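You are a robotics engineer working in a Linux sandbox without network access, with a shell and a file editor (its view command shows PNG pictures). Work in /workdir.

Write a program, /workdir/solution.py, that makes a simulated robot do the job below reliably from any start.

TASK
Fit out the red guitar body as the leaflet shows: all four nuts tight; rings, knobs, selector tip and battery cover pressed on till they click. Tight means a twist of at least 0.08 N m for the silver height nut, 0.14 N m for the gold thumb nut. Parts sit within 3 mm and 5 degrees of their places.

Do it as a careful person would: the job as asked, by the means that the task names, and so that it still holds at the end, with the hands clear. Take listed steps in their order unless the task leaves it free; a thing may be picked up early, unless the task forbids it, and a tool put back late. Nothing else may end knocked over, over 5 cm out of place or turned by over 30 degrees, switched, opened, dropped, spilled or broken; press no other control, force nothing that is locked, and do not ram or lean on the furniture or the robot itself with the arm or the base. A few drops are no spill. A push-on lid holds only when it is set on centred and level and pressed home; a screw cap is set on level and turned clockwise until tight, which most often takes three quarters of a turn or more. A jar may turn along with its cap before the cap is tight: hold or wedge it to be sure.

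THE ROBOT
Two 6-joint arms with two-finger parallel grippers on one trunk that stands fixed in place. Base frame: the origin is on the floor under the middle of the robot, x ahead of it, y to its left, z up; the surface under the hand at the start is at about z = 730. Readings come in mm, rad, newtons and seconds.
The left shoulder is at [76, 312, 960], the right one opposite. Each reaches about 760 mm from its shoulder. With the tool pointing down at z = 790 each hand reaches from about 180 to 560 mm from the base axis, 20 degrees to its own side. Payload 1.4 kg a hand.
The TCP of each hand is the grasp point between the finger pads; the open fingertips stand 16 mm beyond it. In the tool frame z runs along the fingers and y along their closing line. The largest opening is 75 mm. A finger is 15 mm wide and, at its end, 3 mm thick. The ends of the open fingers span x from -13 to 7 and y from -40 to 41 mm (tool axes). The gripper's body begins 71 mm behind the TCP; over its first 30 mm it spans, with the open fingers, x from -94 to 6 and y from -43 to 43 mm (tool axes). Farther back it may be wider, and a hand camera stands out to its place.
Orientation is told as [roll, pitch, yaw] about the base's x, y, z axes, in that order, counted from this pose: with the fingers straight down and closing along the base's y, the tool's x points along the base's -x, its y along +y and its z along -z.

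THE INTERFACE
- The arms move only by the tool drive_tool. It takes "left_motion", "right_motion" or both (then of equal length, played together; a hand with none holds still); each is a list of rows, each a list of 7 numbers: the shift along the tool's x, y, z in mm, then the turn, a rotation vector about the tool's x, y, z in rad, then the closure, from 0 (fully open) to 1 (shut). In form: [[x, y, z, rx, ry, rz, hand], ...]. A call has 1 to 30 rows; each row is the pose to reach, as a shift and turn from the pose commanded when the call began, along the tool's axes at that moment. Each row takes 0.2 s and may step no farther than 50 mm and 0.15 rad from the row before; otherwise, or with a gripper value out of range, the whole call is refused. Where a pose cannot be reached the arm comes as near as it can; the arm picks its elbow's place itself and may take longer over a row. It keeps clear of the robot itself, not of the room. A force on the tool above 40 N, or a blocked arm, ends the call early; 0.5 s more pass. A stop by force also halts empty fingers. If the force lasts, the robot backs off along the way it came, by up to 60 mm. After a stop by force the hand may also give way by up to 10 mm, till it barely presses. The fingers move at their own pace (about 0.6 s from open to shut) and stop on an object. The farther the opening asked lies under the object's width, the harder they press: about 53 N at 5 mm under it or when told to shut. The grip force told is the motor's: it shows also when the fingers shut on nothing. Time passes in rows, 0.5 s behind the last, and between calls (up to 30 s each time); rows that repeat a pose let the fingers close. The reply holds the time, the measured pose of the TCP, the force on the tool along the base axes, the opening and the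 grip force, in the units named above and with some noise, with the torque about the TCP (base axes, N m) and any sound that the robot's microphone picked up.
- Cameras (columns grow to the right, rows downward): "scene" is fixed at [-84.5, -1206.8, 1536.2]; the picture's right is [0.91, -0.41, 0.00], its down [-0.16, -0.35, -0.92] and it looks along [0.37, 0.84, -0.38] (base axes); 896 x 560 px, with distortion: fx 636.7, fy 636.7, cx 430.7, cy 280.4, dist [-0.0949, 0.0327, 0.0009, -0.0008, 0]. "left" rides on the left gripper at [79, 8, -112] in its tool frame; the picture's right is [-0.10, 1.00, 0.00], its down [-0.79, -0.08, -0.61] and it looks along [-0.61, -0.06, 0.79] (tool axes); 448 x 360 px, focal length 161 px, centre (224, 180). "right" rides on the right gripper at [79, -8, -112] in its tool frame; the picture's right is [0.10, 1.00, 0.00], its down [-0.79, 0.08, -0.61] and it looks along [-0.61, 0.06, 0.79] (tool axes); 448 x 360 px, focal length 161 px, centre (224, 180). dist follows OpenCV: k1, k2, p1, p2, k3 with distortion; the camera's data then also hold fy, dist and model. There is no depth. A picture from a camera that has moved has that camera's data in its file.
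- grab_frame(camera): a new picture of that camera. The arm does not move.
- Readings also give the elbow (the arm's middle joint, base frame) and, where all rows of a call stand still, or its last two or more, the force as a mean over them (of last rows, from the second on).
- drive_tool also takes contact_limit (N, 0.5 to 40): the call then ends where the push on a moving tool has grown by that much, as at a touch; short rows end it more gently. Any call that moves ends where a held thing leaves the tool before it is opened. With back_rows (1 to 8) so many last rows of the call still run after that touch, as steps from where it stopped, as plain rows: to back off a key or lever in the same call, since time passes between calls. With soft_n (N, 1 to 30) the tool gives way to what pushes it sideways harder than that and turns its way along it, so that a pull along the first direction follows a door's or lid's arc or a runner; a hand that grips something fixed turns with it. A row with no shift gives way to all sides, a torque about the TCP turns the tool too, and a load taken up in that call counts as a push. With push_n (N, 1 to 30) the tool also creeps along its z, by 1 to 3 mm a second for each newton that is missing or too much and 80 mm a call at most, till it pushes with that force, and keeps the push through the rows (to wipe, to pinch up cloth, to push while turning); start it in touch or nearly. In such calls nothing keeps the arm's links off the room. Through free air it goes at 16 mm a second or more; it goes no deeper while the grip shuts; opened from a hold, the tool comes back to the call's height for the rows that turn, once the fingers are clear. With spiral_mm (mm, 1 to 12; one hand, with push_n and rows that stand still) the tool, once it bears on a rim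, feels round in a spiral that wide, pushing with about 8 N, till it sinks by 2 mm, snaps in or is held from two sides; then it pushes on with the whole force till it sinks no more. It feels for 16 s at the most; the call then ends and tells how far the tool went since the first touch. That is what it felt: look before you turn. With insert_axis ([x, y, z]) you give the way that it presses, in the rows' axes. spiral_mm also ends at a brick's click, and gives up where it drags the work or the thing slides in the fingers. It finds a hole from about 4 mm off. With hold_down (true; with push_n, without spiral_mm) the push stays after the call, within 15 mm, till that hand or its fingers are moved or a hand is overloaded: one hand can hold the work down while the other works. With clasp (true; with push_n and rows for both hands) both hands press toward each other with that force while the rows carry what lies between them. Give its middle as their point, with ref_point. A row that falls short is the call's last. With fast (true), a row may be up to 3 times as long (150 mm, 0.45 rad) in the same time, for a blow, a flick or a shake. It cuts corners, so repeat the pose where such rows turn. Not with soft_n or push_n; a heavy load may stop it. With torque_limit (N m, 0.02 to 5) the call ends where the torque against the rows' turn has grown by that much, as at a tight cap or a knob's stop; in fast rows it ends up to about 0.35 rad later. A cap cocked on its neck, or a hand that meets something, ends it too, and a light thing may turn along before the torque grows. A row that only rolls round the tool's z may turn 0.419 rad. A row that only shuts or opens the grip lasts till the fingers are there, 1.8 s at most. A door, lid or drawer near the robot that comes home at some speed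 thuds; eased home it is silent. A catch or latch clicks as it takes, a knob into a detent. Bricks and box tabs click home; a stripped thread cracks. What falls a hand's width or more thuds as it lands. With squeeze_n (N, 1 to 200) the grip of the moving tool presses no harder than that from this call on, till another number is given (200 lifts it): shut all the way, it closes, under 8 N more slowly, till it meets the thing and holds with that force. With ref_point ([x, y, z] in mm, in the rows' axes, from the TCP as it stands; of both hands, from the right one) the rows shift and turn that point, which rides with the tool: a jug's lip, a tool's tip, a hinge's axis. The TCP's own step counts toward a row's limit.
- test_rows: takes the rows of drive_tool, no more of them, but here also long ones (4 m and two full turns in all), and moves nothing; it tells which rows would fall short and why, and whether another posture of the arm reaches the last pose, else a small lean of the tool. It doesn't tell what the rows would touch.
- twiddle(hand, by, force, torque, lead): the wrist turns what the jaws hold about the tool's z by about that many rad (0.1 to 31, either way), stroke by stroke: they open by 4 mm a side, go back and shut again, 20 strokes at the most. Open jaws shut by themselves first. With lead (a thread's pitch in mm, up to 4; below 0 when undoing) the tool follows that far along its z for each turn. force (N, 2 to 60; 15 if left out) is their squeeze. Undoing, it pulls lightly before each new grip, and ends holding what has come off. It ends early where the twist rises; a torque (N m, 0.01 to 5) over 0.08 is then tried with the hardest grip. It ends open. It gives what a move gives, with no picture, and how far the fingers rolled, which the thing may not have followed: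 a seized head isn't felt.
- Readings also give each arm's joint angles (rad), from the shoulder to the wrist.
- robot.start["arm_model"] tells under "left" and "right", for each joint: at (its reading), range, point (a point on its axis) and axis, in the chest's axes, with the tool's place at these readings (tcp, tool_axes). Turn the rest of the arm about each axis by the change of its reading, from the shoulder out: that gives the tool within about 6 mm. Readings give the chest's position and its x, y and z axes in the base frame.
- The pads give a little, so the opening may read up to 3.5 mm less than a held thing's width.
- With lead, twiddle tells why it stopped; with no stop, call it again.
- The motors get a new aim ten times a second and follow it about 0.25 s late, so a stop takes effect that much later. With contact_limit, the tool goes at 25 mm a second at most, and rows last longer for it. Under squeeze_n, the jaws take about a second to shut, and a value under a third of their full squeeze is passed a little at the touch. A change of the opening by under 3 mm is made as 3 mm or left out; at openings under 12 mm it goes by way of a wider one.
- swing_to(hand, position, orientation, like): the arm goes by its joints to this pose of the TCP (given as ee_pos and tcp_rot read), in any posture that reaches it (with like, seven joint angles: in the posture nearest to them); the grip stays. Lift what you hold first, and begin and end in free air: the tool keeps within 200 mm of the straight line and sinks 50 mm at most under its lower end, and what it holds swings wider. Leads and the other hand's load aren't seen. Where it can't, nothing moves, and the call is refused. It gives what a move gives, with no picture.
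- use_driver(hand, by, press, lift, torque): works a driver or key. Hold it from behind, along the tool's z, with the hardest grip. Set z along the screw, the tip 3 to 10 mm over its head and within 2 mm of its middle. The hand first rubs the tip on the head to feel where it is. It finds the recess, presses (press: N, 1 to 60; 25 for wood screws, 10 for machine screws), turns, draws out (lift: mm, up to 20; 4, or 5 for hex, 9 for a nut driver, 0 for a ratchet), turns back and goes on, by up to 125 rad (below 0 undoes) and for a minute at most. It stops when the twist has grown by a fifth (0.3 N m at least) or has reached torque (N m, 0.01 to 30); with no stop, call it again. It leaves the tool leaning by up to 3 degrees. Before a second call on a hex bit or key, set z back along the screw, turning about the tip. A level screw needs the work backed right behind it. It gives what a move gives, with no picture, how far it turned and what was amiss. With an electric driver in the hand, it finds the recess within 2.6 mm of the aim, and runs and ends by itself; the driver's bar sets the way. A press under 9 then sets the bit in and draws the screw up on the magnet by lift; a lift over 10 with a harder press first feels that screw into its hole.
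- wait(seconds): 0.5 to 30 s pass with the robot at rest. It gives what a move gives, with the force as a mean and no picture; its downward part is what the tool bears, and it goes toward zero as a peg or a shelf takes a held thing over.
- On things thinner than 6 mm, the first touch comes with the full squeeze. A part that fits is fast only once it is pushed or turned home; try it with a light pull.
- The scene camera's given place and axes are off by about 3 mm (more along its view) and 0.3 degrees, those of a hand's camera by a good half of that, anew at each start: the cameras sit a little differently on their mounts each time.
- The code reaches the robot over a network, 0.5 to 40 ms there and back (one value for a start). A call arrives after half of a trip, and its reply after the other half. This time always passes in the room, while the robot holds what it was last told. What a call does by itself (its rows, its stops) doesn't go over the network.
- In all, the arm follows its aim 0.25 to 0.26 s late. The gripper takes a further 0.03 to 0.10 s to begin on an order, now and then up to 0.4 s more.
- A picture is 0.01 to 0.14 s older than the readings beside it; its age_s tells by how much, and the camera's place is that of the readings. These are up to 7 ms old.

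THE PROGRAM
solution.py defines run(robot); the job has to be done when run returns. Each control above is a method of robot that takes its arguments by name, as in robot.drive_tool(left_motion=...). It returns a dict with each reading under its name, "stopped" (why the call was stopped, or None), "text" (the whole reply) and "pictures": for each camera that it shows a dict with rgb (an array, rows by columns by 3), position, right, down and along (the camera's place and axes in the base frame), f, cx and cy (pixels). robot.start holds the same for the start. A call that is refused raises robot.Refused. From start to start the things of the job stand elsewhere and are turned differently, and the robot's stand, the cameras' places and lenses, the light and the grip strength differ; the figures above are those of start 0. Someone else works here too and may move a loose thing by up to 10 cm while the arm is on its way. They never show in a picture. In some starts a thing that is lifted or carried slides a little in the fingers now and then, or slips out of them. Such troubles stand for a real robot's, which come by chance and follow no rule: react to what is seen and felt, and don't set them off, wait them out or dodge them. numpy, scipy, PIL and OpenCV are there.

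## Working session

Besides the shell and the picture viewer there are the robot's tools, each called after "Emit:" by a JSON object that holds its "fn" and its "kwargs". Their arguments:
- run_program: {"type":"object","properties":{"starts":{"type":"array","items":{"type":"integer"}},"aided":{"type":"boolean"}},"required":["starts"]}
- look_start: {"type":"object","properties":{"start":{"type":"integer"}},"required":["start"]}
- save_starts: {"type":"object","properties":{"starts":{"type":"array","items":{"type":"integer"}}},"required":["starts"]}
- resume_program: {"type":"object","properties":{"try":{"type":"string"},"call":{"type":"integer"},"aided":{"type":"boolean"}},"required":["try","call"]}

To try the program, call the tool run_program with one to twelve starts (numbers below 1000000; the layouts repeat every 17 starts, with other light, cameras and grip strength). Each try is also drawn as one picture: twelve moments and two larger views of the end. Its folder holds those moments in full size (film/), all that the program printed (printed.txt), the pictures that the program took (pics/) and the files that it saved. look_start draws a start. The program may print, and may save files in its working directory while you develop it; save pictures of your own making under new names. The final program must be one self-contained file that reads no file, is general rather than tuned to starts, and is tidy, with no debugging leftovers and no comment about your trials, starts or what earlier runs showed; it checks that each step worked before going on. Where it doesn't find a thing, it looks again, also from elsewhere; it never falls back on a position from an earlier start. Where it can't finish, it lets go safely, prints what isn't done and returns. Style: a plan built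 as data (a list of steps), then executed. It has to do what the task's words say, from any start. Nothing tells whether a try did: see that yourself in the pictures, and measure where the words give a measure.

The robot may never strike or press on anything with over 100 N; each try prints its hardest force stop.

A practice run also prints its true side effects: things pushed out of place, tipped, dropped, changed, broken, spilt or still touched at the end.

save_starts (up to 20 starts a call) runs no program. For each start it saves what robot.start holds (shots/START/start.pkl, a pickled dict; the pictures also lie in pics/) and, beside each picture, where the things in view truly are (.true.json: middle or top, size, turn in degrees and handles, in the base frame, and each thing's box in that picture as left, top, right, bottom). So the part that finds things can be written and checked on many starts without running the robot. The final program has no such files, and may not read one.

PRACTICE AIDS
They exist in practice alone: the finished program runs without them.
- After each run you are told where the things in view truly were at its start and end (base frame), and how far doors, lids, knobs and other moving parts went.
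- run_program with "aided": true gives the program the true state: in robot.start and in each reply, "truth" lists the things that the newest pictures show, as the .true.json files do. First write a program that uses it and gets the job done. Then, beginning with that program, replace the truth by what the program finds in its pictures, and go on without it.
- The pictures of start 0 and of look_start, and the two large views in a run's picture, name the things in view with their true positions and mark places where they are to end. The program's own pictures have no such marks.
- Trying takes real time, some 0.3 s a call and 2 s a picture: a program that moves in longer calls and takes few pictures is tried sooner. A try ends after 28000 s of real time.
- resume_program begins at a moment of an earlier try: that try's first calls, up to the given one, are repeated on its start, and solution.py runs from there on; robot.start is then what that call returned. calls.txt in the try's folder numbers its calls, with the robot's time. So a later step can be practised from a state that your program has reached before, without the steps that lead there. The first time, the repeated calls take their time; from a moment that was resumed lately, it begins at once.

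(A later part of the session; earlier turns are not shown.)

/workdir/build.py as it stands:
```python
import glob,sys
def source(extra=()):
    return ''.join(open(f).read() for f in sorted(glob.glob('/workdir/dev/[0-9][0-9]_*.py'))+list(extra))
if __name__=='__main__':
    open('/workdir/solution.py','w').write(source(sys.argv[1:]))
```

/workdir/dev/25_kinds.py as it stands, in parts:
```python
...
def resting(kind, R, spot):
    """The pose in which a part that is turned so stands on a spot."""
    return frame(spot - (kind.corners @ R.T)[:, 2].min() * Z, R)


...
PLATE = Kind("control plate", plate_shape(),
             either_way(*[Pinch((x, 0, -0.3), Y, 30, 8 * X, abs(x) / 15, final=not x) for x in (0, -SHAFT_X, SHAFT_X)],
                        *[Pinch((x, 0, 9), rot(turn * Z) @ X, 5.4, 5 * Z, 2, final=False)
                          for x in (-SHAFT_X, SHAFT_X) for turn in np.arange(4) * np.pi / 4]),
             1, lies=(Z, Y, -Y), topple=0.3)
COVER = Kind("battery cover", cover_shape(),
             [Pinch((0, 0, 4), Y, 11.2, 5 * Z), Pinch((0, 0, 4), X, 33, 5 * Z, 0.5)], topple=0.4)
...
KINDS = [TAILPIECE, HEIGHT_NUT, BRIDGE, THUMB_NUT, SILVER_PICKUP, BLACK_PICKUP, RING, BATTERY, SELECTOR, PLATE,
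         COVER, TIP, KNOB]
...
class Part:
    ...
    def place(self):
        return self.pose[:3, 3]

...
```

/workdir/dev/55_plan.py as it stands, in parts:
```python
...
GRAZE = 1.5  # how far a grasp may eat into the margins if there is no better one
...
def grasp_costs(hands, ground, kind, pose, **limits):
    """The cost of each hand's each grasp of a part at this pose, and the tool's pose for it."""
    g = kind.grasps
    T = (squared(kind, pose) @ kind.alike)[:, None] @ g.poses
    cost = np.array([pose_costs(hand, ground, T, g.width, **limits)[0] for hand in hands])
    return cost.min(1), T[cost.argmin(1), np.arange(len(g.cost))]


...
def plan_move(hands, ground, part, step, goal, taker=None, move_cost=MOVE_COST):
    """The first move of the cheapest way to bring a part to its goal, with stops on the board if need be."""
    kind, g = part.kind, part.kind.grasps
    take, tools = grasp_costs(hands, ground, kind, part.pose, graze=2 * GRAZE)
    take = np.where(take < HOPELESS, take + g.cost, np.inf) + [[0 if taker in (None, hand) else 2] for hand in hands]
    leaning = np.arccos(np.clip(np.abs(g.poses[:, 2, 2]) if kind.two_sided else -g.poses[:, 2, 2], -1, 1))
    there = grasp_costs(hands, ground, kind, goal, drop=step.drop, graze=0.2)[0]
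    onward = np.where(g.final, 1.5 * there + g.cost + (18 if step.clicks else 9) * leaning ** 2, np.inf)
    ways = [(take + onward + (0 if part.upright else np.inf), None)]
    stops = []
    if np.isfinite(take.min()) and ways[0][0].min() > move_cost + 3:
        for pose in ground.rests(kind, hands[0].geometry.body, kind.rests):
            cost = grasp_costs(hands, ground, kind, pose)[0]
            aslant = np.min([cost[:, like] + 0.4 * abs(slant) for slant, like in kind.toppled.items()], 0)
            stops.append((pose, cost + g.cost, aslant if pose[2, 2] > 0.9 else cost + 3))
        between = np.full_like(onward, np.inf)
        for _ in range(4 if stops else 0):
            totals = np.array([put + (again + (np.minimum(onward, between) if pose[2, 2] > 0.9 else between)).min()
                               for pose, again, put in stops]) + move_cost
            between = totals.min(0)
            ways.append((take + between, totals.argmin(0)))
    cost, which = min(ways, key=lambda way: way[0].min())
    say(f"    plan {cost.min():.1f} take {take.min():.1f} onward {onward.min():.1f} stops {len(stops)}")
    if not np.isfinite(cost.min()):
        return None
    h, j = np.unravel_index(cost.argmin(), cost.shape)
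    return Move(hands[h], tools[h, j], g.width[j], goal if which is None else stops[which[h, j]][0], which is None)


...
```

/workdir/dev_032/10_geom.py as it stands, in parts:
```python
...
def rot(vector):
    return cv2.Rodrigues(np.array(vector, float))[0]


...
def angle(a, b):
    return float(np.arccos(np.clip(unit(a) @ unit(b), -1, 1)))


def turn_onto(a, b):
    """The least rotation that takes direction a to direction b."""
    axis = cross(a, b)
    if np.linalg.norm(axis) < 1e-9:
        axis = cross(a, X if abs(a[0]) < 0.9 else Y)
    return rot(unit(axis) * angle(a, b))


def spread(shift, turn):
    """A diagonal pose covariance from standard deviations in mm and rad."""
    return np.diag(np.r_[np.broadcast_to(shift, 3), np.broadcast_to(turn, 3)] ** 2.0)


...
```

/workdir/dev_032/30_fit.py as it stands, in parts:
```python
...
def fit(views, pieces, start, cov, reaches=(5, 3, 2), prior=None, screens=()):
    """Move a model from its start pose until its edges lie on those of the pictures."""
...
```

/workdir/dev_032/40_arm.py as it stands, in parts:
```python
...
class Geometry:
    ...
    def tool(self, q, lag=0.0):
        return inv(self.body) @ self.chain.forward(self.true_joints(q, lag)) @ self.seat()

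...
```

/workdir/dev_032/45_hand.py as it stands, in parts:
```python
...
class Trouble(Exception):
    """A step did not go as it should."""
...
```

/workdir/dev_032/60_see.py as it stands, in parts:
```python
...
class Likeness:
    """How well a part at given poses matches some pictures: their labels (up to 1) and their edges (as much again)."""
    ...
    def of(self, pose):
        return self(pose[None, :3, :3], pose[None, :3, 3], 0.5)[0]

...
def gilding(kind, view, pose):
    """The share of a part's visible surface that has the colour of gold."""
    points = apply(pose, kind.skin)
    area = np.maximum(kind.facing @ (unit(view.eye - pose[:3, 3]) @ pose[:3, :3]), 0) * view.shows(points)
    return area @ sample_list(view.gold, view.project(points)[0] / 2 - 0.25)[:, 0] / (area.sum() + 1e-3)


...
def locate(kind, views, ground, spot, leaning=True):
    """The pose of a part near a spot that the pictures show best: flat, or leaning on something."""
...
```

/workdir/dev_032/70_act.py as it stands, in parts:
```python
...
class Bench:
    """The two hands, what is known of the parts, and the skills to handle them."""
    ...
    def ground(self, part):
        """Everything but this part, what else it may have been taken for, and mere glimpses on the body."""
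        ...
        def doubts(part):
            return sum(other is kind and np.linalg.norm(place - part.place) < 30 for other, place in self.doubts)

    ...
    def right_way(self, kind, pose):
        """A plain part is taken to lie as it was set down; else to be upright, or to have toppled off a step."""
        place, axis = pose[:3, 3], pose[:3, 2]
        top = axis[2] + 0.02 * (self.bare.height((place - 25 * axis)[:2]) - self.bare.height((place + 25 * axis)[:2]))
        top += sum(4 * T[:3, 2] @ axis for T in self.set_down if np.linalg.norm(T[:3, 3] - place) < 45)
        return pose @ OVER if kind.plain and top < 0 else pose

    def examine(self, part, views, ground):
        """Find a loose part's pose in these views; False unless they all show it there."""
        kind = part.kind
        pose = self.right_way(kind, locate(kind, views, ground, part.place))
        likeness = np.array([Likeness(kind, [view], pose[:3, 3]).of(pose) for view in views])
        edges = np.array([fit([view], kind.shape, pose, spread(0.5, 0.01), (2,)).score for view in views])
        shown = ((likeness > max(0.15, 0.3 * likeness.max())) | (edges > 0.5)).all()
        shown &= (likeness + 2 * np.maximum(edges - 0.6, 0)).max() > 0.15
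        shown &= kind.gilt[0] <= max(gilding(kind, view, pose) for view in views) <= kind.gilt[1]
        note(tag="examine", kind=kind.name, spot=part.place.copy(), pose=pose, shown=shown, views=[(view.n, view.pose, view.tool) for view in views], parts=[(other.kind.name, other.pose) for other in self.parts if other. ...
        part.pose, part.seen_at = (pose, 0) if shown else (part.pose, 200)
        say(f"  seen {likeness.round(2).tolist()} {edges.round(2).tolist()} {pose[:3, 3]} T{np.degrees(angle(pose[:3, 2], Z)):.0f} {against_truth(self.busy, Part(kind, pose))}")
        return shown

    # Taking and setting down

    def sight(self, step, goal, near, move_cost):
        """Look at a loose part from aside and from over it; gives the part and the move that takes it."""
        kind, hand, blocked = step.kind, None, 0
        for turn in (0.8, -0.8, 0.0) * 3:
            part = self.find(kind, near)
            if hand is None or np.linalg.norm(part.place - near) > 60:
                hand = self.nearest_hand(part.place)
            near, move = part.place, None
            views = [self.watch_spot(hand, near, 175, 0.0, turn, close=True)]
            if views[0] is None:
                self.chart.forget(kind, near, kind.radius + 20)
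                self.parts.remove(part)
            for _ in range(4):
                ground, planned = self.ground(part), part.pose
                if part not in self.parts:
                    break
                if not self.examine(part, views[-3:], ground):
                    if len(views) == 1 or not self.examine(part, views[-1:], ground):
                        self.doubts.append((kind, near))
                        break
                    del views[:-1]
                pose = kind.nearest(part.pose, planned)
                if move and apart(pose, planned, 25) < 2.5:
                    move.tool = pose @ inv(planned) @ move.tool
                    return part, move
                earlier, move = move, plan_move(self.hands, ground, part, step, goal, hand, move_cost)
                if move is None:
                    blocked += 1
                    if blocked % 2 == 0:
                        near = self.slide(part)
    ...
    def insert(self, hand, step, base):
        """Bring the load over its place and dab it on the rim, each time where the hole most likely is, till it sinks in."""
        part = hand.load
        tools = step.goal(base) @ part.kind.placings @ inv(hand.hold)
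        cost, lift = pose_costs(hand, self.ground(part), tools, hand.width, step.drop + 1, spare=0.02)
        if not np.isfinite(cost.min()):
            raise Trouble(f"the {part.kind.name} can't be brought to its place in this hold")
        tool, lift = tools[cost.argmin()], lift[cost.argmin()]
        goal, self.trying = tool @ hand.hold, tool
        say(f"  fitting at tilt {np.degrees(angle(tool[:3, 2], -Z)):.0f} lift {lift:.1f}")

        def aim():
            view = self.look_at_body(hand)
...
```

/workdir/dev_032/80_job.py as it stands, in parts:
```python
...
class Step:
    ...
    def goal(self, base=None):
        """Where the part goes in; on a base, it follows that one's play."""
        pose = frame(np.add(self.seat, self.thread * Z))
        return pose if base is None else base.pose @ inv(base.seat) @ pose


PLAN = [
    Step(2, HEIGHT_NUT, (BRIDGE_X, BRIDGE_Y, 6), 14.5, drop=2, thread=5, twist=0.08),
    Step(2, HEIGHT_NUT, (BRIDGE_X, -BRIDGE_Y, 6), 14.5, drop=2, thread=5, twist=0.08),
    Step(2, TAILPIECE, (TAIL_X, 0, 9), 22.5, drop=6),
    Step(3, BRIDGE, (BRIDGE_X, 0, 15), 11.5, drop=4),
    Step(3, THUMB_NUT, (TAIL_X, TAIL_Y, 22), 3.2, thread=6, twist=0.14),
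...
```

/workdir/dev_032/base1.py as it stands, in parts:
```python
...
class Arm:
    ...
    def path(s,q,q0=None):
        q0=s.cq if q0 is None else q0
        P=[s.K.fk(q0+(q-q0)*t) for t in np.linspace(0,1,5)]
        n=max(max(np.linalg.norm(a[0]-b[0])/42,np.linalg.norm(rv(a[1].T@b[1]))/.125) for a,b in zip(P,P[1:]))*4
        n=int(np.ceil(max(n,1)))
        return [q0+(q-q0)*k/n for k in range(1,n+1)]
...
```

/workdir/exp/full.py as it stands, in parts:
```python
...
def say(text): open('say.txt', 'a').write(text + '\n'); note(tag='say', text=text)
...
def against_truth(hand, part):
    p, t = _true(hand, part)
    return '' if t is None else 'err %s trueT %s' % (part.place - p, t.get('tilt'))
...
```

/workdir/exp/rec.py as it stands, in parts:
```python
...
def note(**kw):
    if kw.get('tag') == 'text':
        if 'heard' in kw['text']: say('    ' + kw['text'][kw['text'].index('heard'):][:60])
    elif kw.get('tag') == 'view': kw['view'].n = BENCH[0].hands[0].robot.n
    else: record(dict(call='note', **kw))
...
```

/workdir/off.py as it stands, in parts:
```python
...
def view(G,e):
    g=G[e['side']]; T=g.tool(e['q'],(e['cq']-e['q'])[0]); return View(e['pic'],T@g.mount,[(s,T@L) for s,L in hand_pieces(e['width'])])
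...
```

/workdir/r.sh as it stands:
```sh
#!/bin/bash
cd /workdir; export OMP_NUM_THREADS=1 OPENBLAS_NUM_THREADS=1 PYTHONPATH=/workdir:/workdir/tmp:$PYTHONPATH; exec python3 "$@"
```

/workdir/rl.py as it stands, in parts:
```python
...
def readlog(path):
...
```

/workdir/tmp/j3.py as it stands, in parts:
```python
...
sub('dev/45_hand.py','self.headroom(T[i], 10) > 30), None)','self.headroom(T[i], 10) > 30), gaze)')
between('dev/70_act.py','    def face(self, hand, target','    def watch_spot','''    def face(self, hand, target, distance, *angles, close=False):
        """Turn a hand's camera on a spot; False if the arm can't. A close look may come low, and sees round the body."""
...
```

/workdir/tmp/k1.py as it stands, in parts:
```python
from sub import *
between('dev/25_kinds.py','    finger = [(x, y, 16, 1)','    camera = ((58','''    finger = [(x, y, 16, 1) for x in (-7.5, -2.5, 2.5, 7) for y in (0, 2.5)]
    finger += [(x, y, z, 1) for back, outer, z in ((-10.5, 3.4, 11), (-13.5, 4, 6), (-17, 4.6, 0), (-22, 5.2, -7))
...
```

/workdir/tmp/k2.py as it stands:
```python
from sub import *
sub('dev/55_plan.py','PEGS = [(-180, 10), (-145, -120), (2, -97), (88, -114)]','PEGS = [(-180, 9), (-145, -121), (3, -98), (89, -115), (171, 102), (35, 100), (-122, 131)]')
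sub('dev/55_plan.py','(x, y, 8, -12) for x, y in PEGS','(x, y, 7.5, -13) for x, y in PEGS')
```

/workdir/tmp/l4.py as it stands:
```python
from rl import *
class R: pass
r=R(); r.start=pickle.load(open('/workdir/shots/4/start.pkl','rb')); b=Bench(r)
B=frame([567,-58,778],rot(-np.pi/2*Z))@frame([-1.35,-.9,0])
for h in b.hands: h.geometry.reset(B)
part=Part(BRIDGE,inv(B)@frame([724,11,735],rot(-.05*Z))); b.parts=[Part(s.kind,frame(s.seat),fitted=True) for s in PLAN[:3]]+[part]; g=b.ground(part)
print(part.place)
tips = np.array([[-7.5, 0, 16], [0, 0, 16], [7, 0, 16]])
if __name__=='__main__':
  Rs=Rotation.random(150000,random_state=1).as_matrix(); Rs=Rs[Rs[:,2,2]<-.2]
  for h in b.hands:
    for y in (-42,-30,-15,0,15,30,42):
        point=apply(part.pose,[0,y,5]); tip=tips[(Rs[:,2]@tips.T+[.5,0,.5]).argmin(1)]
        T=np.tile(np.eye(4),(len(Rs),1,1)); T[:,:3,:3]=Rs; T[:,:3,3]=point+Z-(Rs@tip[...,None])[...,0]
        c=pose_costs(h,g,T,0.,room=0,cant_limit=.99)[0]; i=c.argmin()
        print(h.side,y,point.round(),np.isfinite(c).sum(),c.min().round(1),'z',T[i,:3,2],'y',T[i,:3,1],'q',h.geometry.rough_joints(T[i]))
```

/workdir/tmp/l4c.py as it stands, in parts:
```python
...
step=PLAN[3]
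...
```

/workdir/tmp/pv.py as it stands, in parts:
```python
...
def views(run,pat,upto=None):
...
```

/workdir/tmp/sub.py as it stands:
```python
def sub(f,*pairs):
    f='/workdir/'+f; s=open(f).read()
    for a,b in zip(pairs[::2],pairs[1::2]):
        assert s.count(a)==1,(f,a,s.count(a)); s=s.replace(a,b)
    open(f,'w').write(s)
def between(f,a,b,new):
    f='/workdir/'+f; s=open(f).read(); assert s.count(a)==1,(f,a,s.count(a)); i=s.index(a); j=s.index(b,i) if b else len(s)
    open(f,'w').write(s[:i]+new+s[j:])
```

```bash
cd /workdir && cat tmp/sub.py && python3 - <<'E'
import sys; sys.path.insert(0,'tmp')
from sub import *
between('dev/70_act.py','    def examine(self, part, views, ground):','    # Taking and setting down','''    def examine(self, part, views, ground):
        """A loose part's pose in these views, how well the best of them shows it, and whether one doubts or gainsays it."""
        kind = part.kind
        pose = self.right_way(kind, locate(kind, views, ground, part.place))
        likeness = np.array([Likeness(kind, [view], pose[:3, 3]).of(pose) for view in views])
        edges = np.array([fit([view], kind.shape, pose, spread(0.5, 0.01), (2,)).score for view in views])
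        coloured = kind.gilt[0] <= max(gilding(kind, view, pose) for view in views) <= kind.gilt[1]
        best = (likeness + 2 * np.maximum(edges - 0.6, 0)).max() * coloured
        doubted = (likeness < max(0.15, 0.3 * likeness.max())) & (edges < 0.5)
        note(tag="examine", kind=kind.name, spot=part.place.copy(), pose=pose, shown=best > 0.15 and not doubted.any(), views=[(view.n, view.pose, view.tool) for view in views], parts=[(other.kind.name, other.pose) for other in self.parts if other.fitted])
        say(f"  seen {likeness.round(2).tolist()} {edges.round(2).tolist()} {pose[:3, 3]} T{np.degrees(angle(pose[:3, 2], Z)):.0f} {against_truth(self.busy, Part(kind, pose))}")
        return pose, best, doubted.any(), (doubted & ((likeness < -0.3) | (edges < 0.3))).any()

    def confirm(self, part, views, ground):
        """Bring a loose part's pose up to date; False if it is not there. Views from before it was moved are dropped."""
        pose, best, doubted, gainsaid = self.examine(part, views[-3:], ground)
        if len(views) > 1 and (doubted or best < 0.15):
            last = self.examine(part, views[-1:], ground)
            if last[1] > 0.3:
                pose, best, doubted, gainsaid = last
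                del views[:-1]
        shown = best > 0.15 and not gainsaid
        part.pose, part.seen_at = (pose, 0) if shown else (part.pose, 200)
        return shown

''')
sub('dev/70_act.py','''                if not self.examine(part, views[-3:], ground):
                    if len(views) == 1 or not self.examine(part, views[-1:], ground):
                        self.doubts.append((kind, near))
                        break
                    del views[:-1]
''','''                if not self.confirm(part, views, ground):
                    self.doubts.append((kind, near))
                    break
''',
'hand.width, step.drop + 1, spare=0.02)','hand.width, step.drop + 1, 2 * GRAZE, spare=0.02)')
sub('dev/55_plan.py','''    there = grasp_costs(hands, ground, kind, goal, drop=step.drop, graze=0.2)[0]
    onward = np.where(g.final, 1.5 * there + g.cost + (18 if step.clicks else 9) * leaning ** 2, np.inf)
''','''    there = np.minimum(grasp_costs(hands, ground, kind, goal, drop=step.drop, graze=0.2)[0],
                       grasp_costs(hands, ground, kind, goal, drop=step.drop, graze=2 * GRAZE, spare=0.03)[0] + 8)
    onward = np.where(g.final, 1.5 * there + g.cost + (18 if step.clicks else 9) * leaning ** 2, np.inf)
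    if not np.isfinite(onward.min()):
        raise Trouble(f"the place of the {kind.name} is out of reach")
''')
sub('dev/25_kinds.py',"1, lies=(Z, Y, -Y), topple=0.3)","1, lies=(Z, np.array([0, 0.933, 0.359]), np.array([0, -0.933, 0.359])), topple=0.3)")
E
grep -n "examine(" dev/*.py exp/*.py tmp/smoke.py | cut -c1-140; cat tmp/cv.py; tail -2 tmp/net5.txt
```

```text
def sub(f,*pairs):
    f='/workdir/'+f; s=open(f).read()
    for a,b in zip(pairs[::2],pairs[1::2]):
        assert s.count(a)==1,(f,a,s.count(a)); s=s.replace(a,b)
    open(f,'w').write(s)
def between(f,a,b,new):
    f='/workdir/'+f; s=open(f).read(); assert s.count(a)==1,(f,a,s.count(a)); i=s.index(a); j=s.index(b,i) if b else len(s)
    open(f,'w').write(s[:i]+new+s[j:])
dev/70_act.py:166:    def examine(self, part, views, ground):
dev/70_act.py:181:        pose, best, doubted, gainsaid = self.examine(part, views[-3:], ground)
dev/70_act.py:183:            last = self.examine(part, views[-1:], ground)
from rl import *
for run in sys.argv[1:]:
    d=readlog('/workdir/runs/'+run); G=geos(d)
    class R: start=d['start']
    b=Bench(R)
    ex=[(at,e) for at,e in enumerate(d['log']) if e.get('tag')=='examine' and e['kind']=='battery cover'][0]
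    snap=next(s for s in d['geos'] if s[0]>ex[0])[1]
    for h in b.hands: h.geometry.__dict__.update(snap[h.side]); print(h.geometry.body[:3,3],h.geometry.errors[:11]*1000)
    K={k.name:k for k in KINDS}; b.parts=[Part(K[n],T,fitted=True) for n,T in ex[1]['parts']]
    part=Part(COVER,ex[1]['pose']); g=b.ground(part); step=PLAN[13]
    for kw in (dict(graze=.2),dict(graze=1.5),dict(graze=.2,spare=.02),dict(graze=40),dict(graze=.2,cant_limit=.8)):
        c,T=grasp_costs(b.hands,g,COVER,step.goal(),drop=0,**kw); h,j=np.unravel_index(c.argmin(),c.shape)
        print(run,kw,np.isfinite(c).sum(1),c.min(1),T[h,j,:3,2],T[h,j,:3,1],COVER.grasps.pinch[j],b.hands[h].geometry.rough_joints(T[h,j]))
    c,T=grasp_costs(b.hands,g,COVER,step.goal(),drop=0,graze=40); h=0
    for j in np.flatnonzero(np.isfinite(c[0])):
        for w in (COVER.grasps.width[j],COVER.grasps.width[j]+9):
            P=apply(T[h,j],hand_at(w,b.hands[0].geometry.mount[1,3])); i,k=g.cells(P[:,:2]).T; gap=P[:,2]-g.maps[HAND_TIP,k,i]; m=gap.argmin()
            print('   ',c[0,j].round(1),T[h,j,:3,2],T[h,j,:3,3],w,'gap %.1f'%gap[m],HAND[m],P[m],'room %.2f'%b.hands[0].chain.room(b.hands[0].geometry.rough_joints(T[h,j])))
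    print([(n,T[:3,3].round(1).tolist()) for n,T in ex[1]['parts']])
45000 5233s loss 0.1905 up 0.132 
50000 5658s loss 0.1876 up 0.124 
```

```bash
cd /workdir && cat rl.py lib.py | head -80; cat > tmp/st.py <<'E'
"state(run,kind) -> bench with geometry and fitted parts as at the first examine of a kind"
from rl import *
K={k.name:k for k in KINDS}
def state(run,kind,i=0):
    d=readlog('/workdir/runs/'+run)
    class R: start=d['start']
    b=Bench(R)
    ex=[(at,e) for at,e in enumerate(d['log']) if e.get('tag')=='examine' and e['kind']==kind][i]
    snap=[s for s in d['geos'] if s[0]<ex[0]][-1][1]
    for h in b.hands: h.geometry.__dict__.update(snap[h.side]); h.ground=b.bare
    b.parts=[Part(K[n],T,fitted=True) for n,T in ex[1]['parts']]
    return b,ex[1],d
def show(m):
    if m is None: return None
    return m.hand.side,'tilt %.0f'%np.degrees(angle(m.tool[:3,2],-Z)),'w',m.width,m.final,m.target[:3,3].round(0),m.target[:3,2].round(2)
E
cat > tmp/t1.py <<'E'
from st import *
import lib; lib.say=print
b,e,d=state('032_start157','battery cover')
part=Part(COVER,e['pose']); print(show(plan_move(b.hands,b.ground(part),part,PLAN[13],PLAN[13].goal())))
b,e,d=state('032_start156','control plate')
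for yaw in range(0,360,45):
    pose=resting(PLATE,rot(np.radians(yaw)*Z)@turn_onto(PLATE.lies[1],Z),np.array([-231,-125,-36.]))
    part=Part(PLATE,pose); print(yaw,pose[:3,3],show(plan_move(b.hands,b.ground(part),part,PLAN[12],PLAN[12].goal())))
E
time ./r.sh tmp/t1.py
```

```text
"read run logs"
from lib import *
def readlog(path):
    f=open(path+'/log.pkl','rb'); D=pickle.load(f)
    if 'log' in D: return D
    D['log']=[]
    while True:
        try: e=pickle.load(f)
        except (EOFError,pickle.UnpicklingError): return D
        if e['call']=='geo': D['geo']=e['geo']; D.setdefault('geos',[]).append((len(D['log']),e['geo']))
        else: D['log'].append(e)
def picture(e):
    p=dict(next(iter(e['reply']['pictures'].values()))); p['rgb']=cv2.imdecode(p['rgb'],1); return p
def geos(d):
    G={}
    for side,old in d['geo'].items():
        g=Geometry(d['start'],side); g.__dict__.update(old); G[side]=g
    return G
def pose_at(G,e,side): return G[side].tool(G[side].chain.inverse(read_pose(e['reply'],side)))
import build,pickle,inspect,time,glob,sys
exec(compile(build.source(),'<lib>','exec'))
from tools import montage
from scipy.spatial import cKDTree
np.set_printoptions(suppress=True,precision=2,linewidth=200)
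def campose(pic): return frame(pic['position'],rot(rotvec(np.c_[pic['right'],pic['down'],pic['along']])))
def defaults(f): return {k:v.default for k,v in inspect.signature(f).parameters.items() if isinstance(v.default,float)}
def aspieces(p): return [(p,np.eye(4))] if isinstance(p,Shape) else p
def refine(make,params,groups,its=4,sd=2.,reach=2,verbose=True,fixed=()):
    "groups: dicts views,pose,cov,prior,screens,arg"
    P=dict(params); keys=[k for k in P if k not in fixed]
    for it in range(its):
        A=np.eye(len(keys))/sd**2; b=np.array([(params[k]-P[k]) for k in keys])/sd**2; sc=[]; cache={}
        for g in groups:
            arg=g.get('arg',())
            if arg not in cache:
                base=aspieces(make(*arg,**P)); pts=lambda pc:np.vstack([apply(T,s.edges[:,:3]) for s,T in pc]); p0=pts(base); D=[]
                for k in keys:
                    p1=pts(aspieces(make(*arg,**{**P,k:P[k]+.01}))); d=(p1[cKDTree(p1).query(p0)[1]]-p0)/.01; d[np.linalg.norm(d,axis=1)>6]=0; D.append(d)
                cache[arg]=(base,cKDTree(p0),np.stack(D,-1))
            base,tree,D=cache[arg]
            r=fit(g['views'],base,g['pose'],g['cov'],(3,2),g['prior'],g.get('screens',())); g['pose']=r.pose; g['score']=r.score; sc.append(r.score)
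            ev=[e for e in (edge_evidence(v,base,r.pose,reach,g.get('screens',())) for v in g['views']) if e is not None]
            if not ev or r.score<g.get('least',.15): continue
            pt,sl,w,off,st=(np.concatenate(x) for x in zip(*ev))
            J=np.einsum('ni,nik->nk',sl[:,:3]@r.pose[:3,:3],D[tree.query(apply(inv(r.pose),pt))[1]])
            m=st*np.exp(-.5*(off/(.5*reach))**2); sh=m/(m.sum(1,keepdims=True)+.1); W=w*sh.sum(1); y=w*(sh*off).sum(1)
            S=np.linalg.inv(g['cov']); App=sl.T@(sl*W[:,None])+S; Apk=sl.T@(J*W[:,None]); bp=sl.T@y+S@twist_to(r.pose,g['prior'])
            K=np.linalg.solve(App,Apk); A+=J.T@(J*W[:,None])-Apk.T@K; b+=J.T@y-K.T@bp
        d=np.linalg.solve(A,b)
        for k,x in zip(keys,d): P[k]+=float(x)
    if verbose: print('score %.3f'%np.mean(sc),', '.join('%s=%.1f'%(k,P[k]) for k in keys),'| last step %.2f'%np.abs(d).max())
    return P
def draw(view,pieces,T,im=None,s=3,col=(0,255,0),screens=()):
    if im is None: im=cv2.resize(view.rgb[...,::-1],None,fx=s,fy=s,interpolation=cv2.INTER_CUBIC)
    for sh,L in aspieces(pieces):
        e=sh.seen_from(apply(inv(T@L),view.eye)); p=apply(T@L,e[:,:3]); p=p[view.shows(p,2,screens)]
        for u in (view.project(p)[0]+.5)*s-.5: cv2.circle(im,(int(u[0]*16),int(u[1]*16)),10,col,-1,cv2.LINE_AA,4)
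    return im
def cut(im,view,p,r,s=3,out=None):
    u=(view.project(np.array(p,float))[0]+.5)*s
    o=cv2.getRectSubPix(im,(int(2*r*s),)*2,(float(u[0]),float(u[1])))[::-1,::-1].copy()
    return cv2.resize(o,(out,out),interpolation=cv2.INTER_AREA) if out else o
say=note=lambda *a,**k:None
extra=reading=lambda *a:''Traceback (most recent call last):
  File "/workdir/tmp/t1.py", line 4, in <module>
    part=Part(COVER,e['pose']); print(show(plan_move(b.hands,b.ground(part),part,PLAN[13],PLAN[13].goal())))
                                           ~~~~~~~~~^^^^^^^^^^^^^^^^^^^^^^^^^^^^^^^^^^^^^^^^^^^^^^^^^^^^^^
  File "<lib>", line 1506, in plan_move
lib.Trouble: the place of the battery cover is out of reach

real	0m1.091s
user	0m0.960s
sys	0m0.104s
```

```bash
cd /workdir && ./r.sh tmp/cv.py 032_start157 032_start174 2>&1 | cut -c1-220 | head -50
```

```text
[566.82 -57.89 773.6 ] [   0.28   -4.28    0.2   -17.92   -1.63   -6.79    0.79    1.37    8.26   21.35 -305.3 ]
[558.33 -50.77 774.87] [  -0.55  -10.13   -3.18   13.62  -26.64  -19.36    1.29    1.83    5.52   24.92 -274.96]
032_start157 {'graze': 0.2} [0 0] [inf inf] [ 0.  0. -1.] [0. 1. 0.] 0 [ 0.48   nan   nan   nan  1.56 -1.08]
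032_start157 {'graze': 1.5} [0 0] [inf inf] [ 0.  0. -1.] [0. 1. 0.] 0 [ 0.48   nan   nan   nan  1.56 -1.08]
032_start157 {'graze': 0.2, 'spare': 0.02} [1 0] [5.79  inf] [ 0.    0.71 -0.71] [-1.  0.  0.] 1 [0.49 1.29 0.65 0.51 1.9  0.37]
032_start157 {'graze': 40} [6 4] [22.94 65.58] [ 0.    0.79 -0.61] [-1.  0.  0.] 1 [0.51 1.16 0.99 0.17 1.96 0.34]
032_start157 {'graze': 0.2, 'cant_limit': 0.8} [0 0] [inf inf] [ 0.  0. -1.] [0. 1. 0.] 0 [ 0.48   nan   nan   nan  1.56 -1.08]
    254.0 [ 0.    0.92 -0.38] [-88.2   77.68  18.98] 33.0 gap -39.5 [ 72.  15. -98.] [-112.82  -40.41  -10.04] room 0.54
    254.0 [ 0.    0.92 -0.38] [-88.2   77.68  18.98] 42.0 gap -39.5 [ 72.  15. -98.] [-112.82  -40.41  -10.04] room 0.54
    242.0 [ 0.    0.92 -0.38] [-88.2   78.44  20.82] 33.0 gap -37.7 [ 72.  15. -98.] [-112.82  -39.65   -8.19] room 0.54
    242.0 [ 0.    0.92 -0.38] [-88.2   78.44  20.82] 42.0 gap -37.7 [ 72.  15. -98.] [-112.82  -39.65   -8.19] room 0.54
    137.4 [ 0.    0.87 -0.5 ] [-88.2   79.58  21.2 ] 33.0 gap -21.7 [ 72.  15. -98.] [-112.82  -41.29    7.84] room 0.59
    137.4 [ 0.    0.87 -0.5 ] [-88.2   79.58  21.2 ] 42.0 gap -21.7 [ 72.  15. -98.] [-112.82  -41.29    7.84] room 0.59
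    128.5 [ 0.    0.87 -0.5 ] [-88.2   79.21  22.56] 33.0 gap -20.3 [ 72.  15. -98.] [-112.82  -41.66    9.21] room 0.59
    128.5 [ 0.    0.87 -0.5 ] [-88.2   79.21  22.56] 42.0 gap -20.3 [ 72.  15. -98.] [-112.82  -41.66    9.21] room 0.59
    36.0 [ 0.    0.79 -0.61] [-88.2   81.43  20.88] 33.0 gap -6.1 [ 72.  15. -98.] [-112.82  -40.15   23.42] room 0.44
    36.0 [ 0.    0.79 -0.61] [-88.2   81.43  20.88] 42.0 gap -6.1 [ 72.  15. -98.] [-112.82  -40.15   23.42] room 0.44
    22.9 [ 0.    0.79 -0.61] [-88.2   80.45  22.89] 33.0 gap -4.1 [ 72.  15. -98.] [-112.82  -41.13   25.43] room 0.44
    22.9 [ 0.    0.79 -0.61] [-88.2   80.45  22.89] 42.0 gap -4.1 [ 72.  15. -98.] [-112.82  -41.13   25.43] room 0.44
[('height nut', [-79.3, 37.0, 6.0]), ('height nut', [-79.3, -37.0, 6.0]), ('tailpiece', [-126.5, 0.0, 9.0]), ('thumb nut', [-126.5, 41.0, 22.0]), ('thumb nut', [-126.5, -41.0, 22.0]), ('silver pickup', [-28.9, -0.2, -1.0
[565.31 -58.38 774.82] [   0.27  -12.6     8.55  -16.65   -1.4    -6.27    1.3    -0.23   10.21   21.29 -287.91]
[559.1  -52.93 774.94] [  -0.55  -11.04    5.99   12.68  -24.58  -16.25    1.31    0.24    6.93   26.05 -320.15]
032_start174 {'graze': 0.2} [2 0] [3.75  inf] [ 0.    0.79 -0.61] [-1.  0.  0.] 1 [0.51 1.16 1.   0.16 1.96 0.34]
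032_start174 {'graze': 1.5} [2 0] [3.75  inf] [ 0.    0.79 -0.61] [-1.  0.  0.] 1 [0.51 1.16 1.   0.16 1.96 0.34]
032_start174 {'graze': 0.2, 'spare': 0.02} [4 0] [3.75  inf] [ 0.    0.79 -0.61] [-1.  0.  0.] 1 [0.51 1.16 1.   0.16 1.96 0.34]
032_start174 {'graze': 40} [6 4] [ 3.75 83.46] [ 0.    0.79 -0.61] [-1.  0.  0.] 1 [0.51 1.16 1.   0.16 1.96 0.34]
032_start174 {'graze': 0.2, 'cant_limit': 0.8} [2 0] [3.75  inf] [ 0.    0.79 -0.61] [-1.  0.  0.] 1 [0.51 1.16 1.   0.16 1.96 0.34]
    208.5 [ 0.    0.92 -0.38] [-88.2   77.68  18.98] 33.0 gap -32.5 [ 72. -15. -98.] [-80.47 -40.41 -10.04] room 0.54
    208.5 [ 0.    0.92 -0.38] [-88.2   77.68  18.98] 42.0 gap -32.5 [ 72. -15. -98.] [-80.47 -40.41 -10.04] room 0.54
    196.5 [ 0.    0.92 -0.38] [-88.2   78.44  20.82] 33.0 gap -30.7 [ 72. -15. -98.] [-80.47 -39.65  -8.19] room 0.54
    196.5 [ 0.    0.92 -0.38] [-88.2   78.44  20.82] 42.0 gap -30.7 [ 72. -15. -98.] [-80.47 -39.65  -8.19] room 0.54
    91.9 [ 0.    0.87 -0.5 ] [-88.2   79.58  21.2 ] 33.0 gap -14.7 [ 72. -15. -98.] [-80.47 -41.29   7.84] room 0.59
    91.9 [ 0.    0.87 -0.5 ] [-88.2   79.58  21.2 ] 42.0 gap -14.7 [ 72. -15. -98.] [-80.47 -41.29   7.84] room 0.59
    83.0 [ 0.    0.87 -0.5 ] [-88.2   79.21  22.56] 33.0 gap -13.3 [ 72. -15. -98.] [-80.47 -41.66   9.21] room 0.58
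    83.0 [ 0.    0.87 -0.5 ] [-88.2   79.21  22.56] 42.0 gap -13.3 [ 72. -15. -98.] [-80.47 -41.66   9.21] room 0.58
    3.8 [ 0.    0.79 -0.61] [-88.2   81.43  20.88] 33.0 gap 0.9 [ 72. -15. -98.] [-80.47 -40.15  23.42] room 0.44
    3.8 [ 0.    0.79 -0.61] [-88.2   81.43  20.88] 42.0 gap 0.9 [ 72. -15. -98.] [-80.47 -40.15  23.42] room 0.44
    3.8 [ 0.    0.79 -0.61] [-88.2   80.45  22.89] 33.0 gap 2.9 [ 72. -15. -98.] [-80.47 -41.13  25.43] room 0.45
    3.8 [ 0.    0.79 -0.61] [-88.2   80.45  22.89] 42.0 gap 2.9 [ 72. -15. -98.] [-80.47 -41.13  25.43] room 0.45
[('height nut', [-79.3, 37.0, 6.0]), ('height nut', [-79.3, -37.0, 6.0]), ('tailpiece', [-126.5, 0.0, 9.0]), ('thumb nut', [-126.5, 41.0, 22.0]), ('thumb nut', [-126.5, -41.0, 22.0]), ('silver pickup', [-29.1, 0.0, -1.0]
```

```bash
cd /workdir && sed -i 's/graze=2 \* GRAZE, spare=0.03)\[0\] + 8/graze=2 * GRAZE, spare=0.02)[0] + 8/' dev/55_plan.py && sed -i 's/hand.width, step.drop + 1, 2 \* GRAZE, spare=0.02)/hand.width, step.drop + 1, 2 * GRAZE, spare=0.0)/' dev/70_act.py && time ./r.sh tmp/t1.py; tail -2 tmp/net5.txt
```

```text
    plan 47.7 take 3.7 onward 34.0 stops 40
('right', 'tilt 38', 'w', np.float64(33.0), False, array([-228., -108.,  -27.]), array([0., 0., 1.]))
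    plan 14.4 take 3.5 onward 3.2 stops 83
0 [-231.   -125.    -21.28] ('left', 'tilt 46', 'w', np.float64(5.4), False, array([-240., -102.,  -19.]), array([0., 0., 1.]))
    plan 14.1 take 3.5 onward 3.2 stops 83
45 [-231.   -125.    -21.28] ('left', 'tilt 24', 'w', np.float64(5.4), False, array([-240., -102.,  -19.]), array([-0.,  0.,  1.]))
    plan 14.6 take 3.4 onward 3.2 stops 83
90 [-231.   -125.    -21.28] ('left', 'tilt 16', 'w', np.float64(5.4), False, array([-240., -102.,  -19.]), array([-0.,  0.,  1.]))
    plan 15.0 take 3.4 onward 3.2 stops 83
135 [-231.   -125.    -21.28] ('left', 'tilt 1', 'w', np.float64(5.4), False, array([-240., -102.,  -19.]), array([-0.,  0.,  1.]))
    plan 14.7 take 3.5 onward 3.2 stops 83
180 [-231.   -125.    -21.28] ('left', 'tilt 16', 'w', np.float64(5.4), False, array([-240., -102.,  -19.]), array([-0.,  0.,  1.]))
    plan 14.2 take 3.4 onward 3.2 stops 83
225 [-231.   -125.    -21.28] ('left', 'tilt 24', 'w', np.float64(5.4), False, array([-240., -102.,  -19.]), array([-0.,  0.,  1.]))
    plan 14.1 take 3.4 onward 3.2 stops 83
270 [-231.   -125.    -21.28] ('left', 'tilt 24', 'w', np.float64(5.4), False, array([-240., -102.,  -19.]), array([-0.,  0.,  1.]))
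    plan 14.4 take 3.5 onward 3.2 stops 83
315 [-231.   -125.    -21.28] ('left', 'tilt 46', 'w', np.float64(5.4), False, array([-240., -102.,  -19.]), array([0., 0., 1.]))
45000 5233s loss 0.1905 up 0.132 
50000 5658s loss 0.1876 up 0.124 
real	0m18.495s
user	0m17.969s
sys	0m0.202s
```

```bash
cd /workdir && ls runs/032_start174 runs/032_start174/film shots | head -80; cat tmp/l4i.py | head -60
```

```text
runs/032_start174:
calls.txt
film
film.png
log.pkl
pics
printed.txt
say.txt
solution.py

runs/032_start174/film:
00_0s.png
01_84s.png
02_215s.png
03_527s.png
04_901s.png
05_1230s.png
06_1683s.png
07_2308s.png
08_2991s.png
09_3681s.png
10_4296s.png
11_4804s.png

shots:
0
1
10
11
12
13
14
15
16
2
3
4
5
6
7
8
9
from l4 import *
Rs=Rotation.random(300000,random_state=1).as_matrix(); Rs=Rs[Rs[:,2,2]<-.15]
for W in (0,75):
 tips=np.array([[x,s*(W/2+2),16] for x in (-7.5,7) for s in (-1,1)])
 for h in b.hands:
    for y in (-42,-25,0,25,42,52):
        point=apply(part.pose,[0,y,5 if abs(y)<50 else 1]); tip=tips[(Rs[:,2]@tips.T).argmin(1)]
        T=np.tile(np.eye(4),(len(Rs),1,1)); T[:,:3,:3]=Rs; T[:,:3,3]=point+Z-(Rs@tip[...,None])[...,0]
        T=T[h.chain.room(h.geometry.rough_joints(T))>.02]
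        if not len(T): print(W,h.side,y,'unreachable'); continue
        c=g.clearance(h.geometry,T,W); i=(c[0]+.3*np.minimum(c[1],0)).argmax()
        print(W,h.side,point.round(),len(T),(c[0]>0).sum(),(c[1]>0).sum(),'best',c[:,i],'z',T[i,:3,2],'y',T[i,:3,1],'q',h.geometry.rough_joints(T[i]))
```

Emit:
{"fn": "look_start", "kwargs": {"start": 4}}

```text
t: 0.0
left_ee_pos: [308.3, 241.8, 970.6]
left_tcp_rot: [-0.014, -0.008, -0.017]
left_ft_force: [-0.5, 0.2, -0.2]
left_wrist_torque: [-0.04, 0.02, -0.02]
left_width: 75.0
left_finger_force: 0.1
left_joint angles: [0.192, 0.089, 0.0, 1.77, 1.272, 1.559, 0.175]
left_elbow: [102.8, 292.0, 1223.0]
right_ee_pos: [296.2, -410.9, 965.2]
right_tcp_rot: [-0.003, 0.007, -0.009]
right_ft_force: [-0.2, 0.1, 0.9]
right_wrist_torque: [0.0, 0.0, 0.0]
right_width: 75.0
right_finger_force: 0.2
right_joint angles: [-0.374, 0.119, 0.0, 1.759, 1.269, 1.578, -0.367]
right_elbow: [108.0, -318.9, 1221.9]
chest position: [-0.0, -0.1, 960.0]
chest axes: [[1.0, -0.0004, 0.0], [0.0004, 1.0, 0.0], [0.0, 0.0, 1.0]]
head pan, tilt: [-0.014, 1.009]
pictures: runs/033_start4/pics/000_scene.png, runs/033_start4/pics/000_right.png, runs/033_start4/pics/000_left.png
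```

View /workdir/runs/033_start4/pics/000_scene.png

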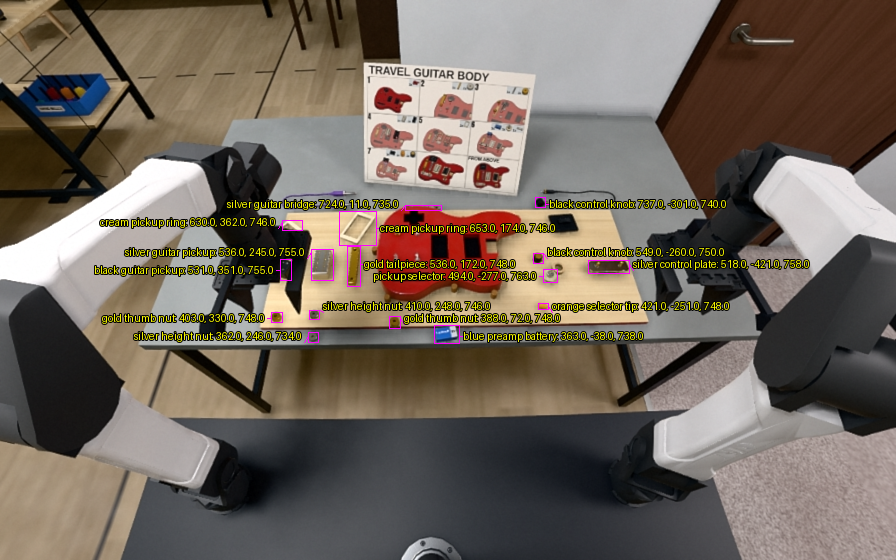

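```bash
cd /workdir && cat tmp/l4.py tmp/pv.py; sed -n '/^bridge/,/^thumb/p' runs/032_start174/say.txt | cut -c1-170 | head -50
```

```text
from rl import *
class R: pass
r=R(); r.start=pickle.load(open('/workdir/shots/4/start.pkl','rb')); b=Bench(r)
B=frame([567,-58,778],rot(-np.pi/2*Z))@frame([-1.35,-.9,0])
for h in b.hands: h.geometry.reset(B)
part=Part(BRIDGE,inv(B)@frame([724,11,735],rot(-.05*Z))); b.parts=[Part(s.kind,frame(s.seat),fitted=True) for s in PLAN[:3]]+[part]; g=b.ground(part)
print(part.place)
tips = np.array([[-7.5, 0, 16], [0, 0, 16], [7, 0, 16]])
if __name__=='__main__':
  Rs=Rotation.random(150000,random_state=1).as_matrix(); Rs=Rs[Rs[:,2,2]<-.2]
  for h in b.hands:
    for y in (-42,-30,-15,0,15,30,42):
        point=apply(part.pose,[0,y,5]); tip=tips[(Rs[:,2]@tips.T+[.5,0,.5]).argmin(1)]
        T=np.tile(np.eye(4),(len(Rs),1,1)); T[:,:3,:3]=Rs; T[:,:3,3]=point+Z-(Rs@tip[...,None])[...,0]
        c=pose_costs(h,g,T,0.,room=0,cant_limit=.99)[0]; i=c.argmin()
        print(h.side,y,point.round(),np.isfinite(c).sum(),c.min().round(1),'z',T[i,:3,2],'y',T[i,:3,1],'q',h.geometry.rough_joints(T[i]))
"pv.py RUN 'step-regex' x y z radius [n] : crops of the pictures of a step round a spot -> tmp/a.png"
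from rl import *
import re
def views(run,pat,upto=None):
    d=readlog('/workdir/runs/'+run); G=geos(d); snaps=d['geos']; pose={}; width={}; on=False; out=[]
    for at,e in enumerate(d['log']):
        if e.get('tag')=='say' and not e['text'].startswith(' '): on=bool(re.match(pat,e['text']))
        for side in G:
            if 'reply' in e and side+'_width' in e['reply']: width[side]=e['reply'][side+'_width']; pose[side]=read_pose(e['reply'],side)
        if on and e['call']=='grab_frame':
            side=e['args']['camera']; g=G[side]; g.__dict__.update(next((s for s in snaps if s[0]>at),snaps[-1])[1][side])
            q=g.chain.inverse(pose[side]); T=g.tool(q)
            v=View(picture(e),T@g.mount,[(sh,T@l) for sh,l in hand_pieces(width[side])]); v.tool=T; v.n=e['n']; v.e=e; v.g=g; v.q=q; v.side=side; out.append(v)
    return out
if __name__=='__main__':
    p=np.array(sys.argv[3:6],float); r=float(sys.argv[6]); n=int(sys.argv[7]) if len(sys.argv)>7 else 12; ims=[]
    for v in views(sys.argv[1],sys.argv[2]):
        if np.linalg.norm(v.eye-p)<260 and v.shows(p[None],5)[0] and len(ims)<n:
            im=cv2.resize(v.rgb[...,::-1],None,fx=4,fy=4,interpolation=cv2.INTER_CUBIC); c=cut(im,v,p,r*v.f/v.project(p)[1],4,240); cv2.putText(c,str(v.n),(2,12),0,.45,(0,255,255),1); ims.append(c)
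    montage(ims,6,'tmp/a.png')
bridge t 1491 call 665 real 902 cpu 61
  seen [-0.03] [0.61] [-68.7 157.3 -43. ] T0 err [-1.1 -0.6  0. ] trueT 0
  seen [0.26] [0.61] [-78.8 158.1 -43. ] T0 err [-11.2   0.2   0. ] trueT 0
    plan inf take inf onward 5.7 stops 0
  seen [-1.07] [0.1] [-74.2 113.7   5. ] T180 err [ -6.5 -44.2  48. ] trueT 0
  seen [-0.79] [0.09] [-90.5 113.9   7. ] T90 err [-22.8 -44.   50. ] trueT 0
  seen [-0.56] [0.1] [-65.7 119.4   7. ] T90 err [  1.9 -38.5  50. ] trueT 0
  seen [0.13] [0.59] [-69.6 157.1 -43. ] T0 err [-2.  -0.8  0. ] trueT 0
  searching for the bridge
  seen [0.47] [0.64] [-69.1 156.9 -43. ] T0 err [-1.5 -1.   0. ] trueT 0
    plan inf take inf onward 5.7 stops 0
  slide by [-70.   0.   0.] left tilt 57
    miss [-0.9  4.5 11.6] z -13.4 F [5.8, 0.1, 8.5] w 0.0
    miss [ 1.1  0.3 -4.5] z -29.5 F [9.4, -4.8, -1.7] w 0.0
    miss [ 5.1 -1.7 -3. ] z -28.0 F [12.4, -6.5, -1.7] w 0.0
  TROUBLE no way was found to take the bridge | 
  seen [0.16] [0.71] [-69.3 156.9 -43. ] T0 err [-1.6 -1.   0. ] trueT 0
    plan inf take inf onward 5.7 stops 0
  seen [0.07] [0.5] [-68.8 153.  -43. ] T0 err [-1.1 -4.9  0. ] trueT 0
  seen [0.29] [0.56] [-68.4 157.7 -43. ] T0 err [-0.7 -0.2  0. ] trueT 0
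    plan inf take inf onward 5.7 stops 0
  slide by [-150.    0.    0.] left tilt 57
    miss [-0.5  3.2 12.2] z -12.9 F [-2.8, 1.2, 8.4] w 0.0
    miss [ 1.5 -0.9 -4.2] z -29.3 F [9.7, -5.9, -1.8] w 0.0
    miss [ 5.8 -2.9 -2.6] z -27.6 F [11.5, -5.1, -2.3] w 0.0
    miss [-2.8 -3.3 -1.9] z -26.9 F [9.3, -2.7, -0.8] w 0.0
    miss [-1.5 -1.1 -1.8] z -26.9 F [-10.9, -2.3, 7.8] w 0.0
    ring has moved from [-231.3   86.7  -32. ] to [-280.8   86.7  -32. ]
  seen [-0.14] [0.46] [-250.7  136.5  -18.8] T145 err [-183.1  -21.4   24.2] trueT 0
  seen [-0.44] [0.29] [-249.1  121.   -27.2] T110 err [-181.4  -36.9   15.8] trueT 0
  TROUBLE no way was found to take the bridge | 
  searching for the bridge
  seen [-0.05] [0.08] [-63.9 131.7 -29. ] T90 err [  3.7 -26.2  14. ] trueT 0
  seen [0.14] [0.82] [-66.8 157.4 -43. ] T0 err [ 0.8 -0.5  0. ] trueT 0
    plan inf take inf onward 5.7 stops 0
  seen [0.06] [0.27] [-56.3 133.7 -31. ] T0 err [ 11.3 -24.2  12. ] trueT 0
  seen [0.4] [0.55] [-53.2 151.3 -31. ] T0 err [14.4 -6.6 12. ] trueT 0
    plan inf take inf onward 5.7 stops 0
  slide by [-150.    0.    0.] left tilt 63
    miss [-3.7  4.4  6.3] z -7.8 F [-8.8, 1.9, 8.4] w 0.0
    miss [-10.1  -1.5 -10.5] z -24.6 F [10.0, -3.1, -1.0] w 0.0
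    miss [ -9.4  -1.8 -10.8] z -24.9 F [2.6, -2.5, 0.8] w 0.0
    miss [-14.8  -2.6 -10.7] z -24.8 F [-4.2, -1.1, 0.1] w 0.0
    miss [ -2.5  -1.4 -10.8] z -24.9 F [-3.8, -2.5, 4.8] w 0.0
  TROUBLE no way was found to take the bridge | 
  searching for the bridge
    ring has moved from [-418.7   63.9  -32. ] to [-434.8   62.2  -32. ]
  seen [-0.22] [0.32] [-40.3 128.5   0.5] T69 err [ 27.3 -29.4  43.5] trueT 0
  seen [-0.14] [0.39] [-23.2 118.6   3.8] T100 err [ 44.4 -39.3  46.8] trueT 0
  seen [0.72] [0.63] [-67.6 157.3 -43. ] T0 err [ 0.  -0.6  0. ] trueT 0
```

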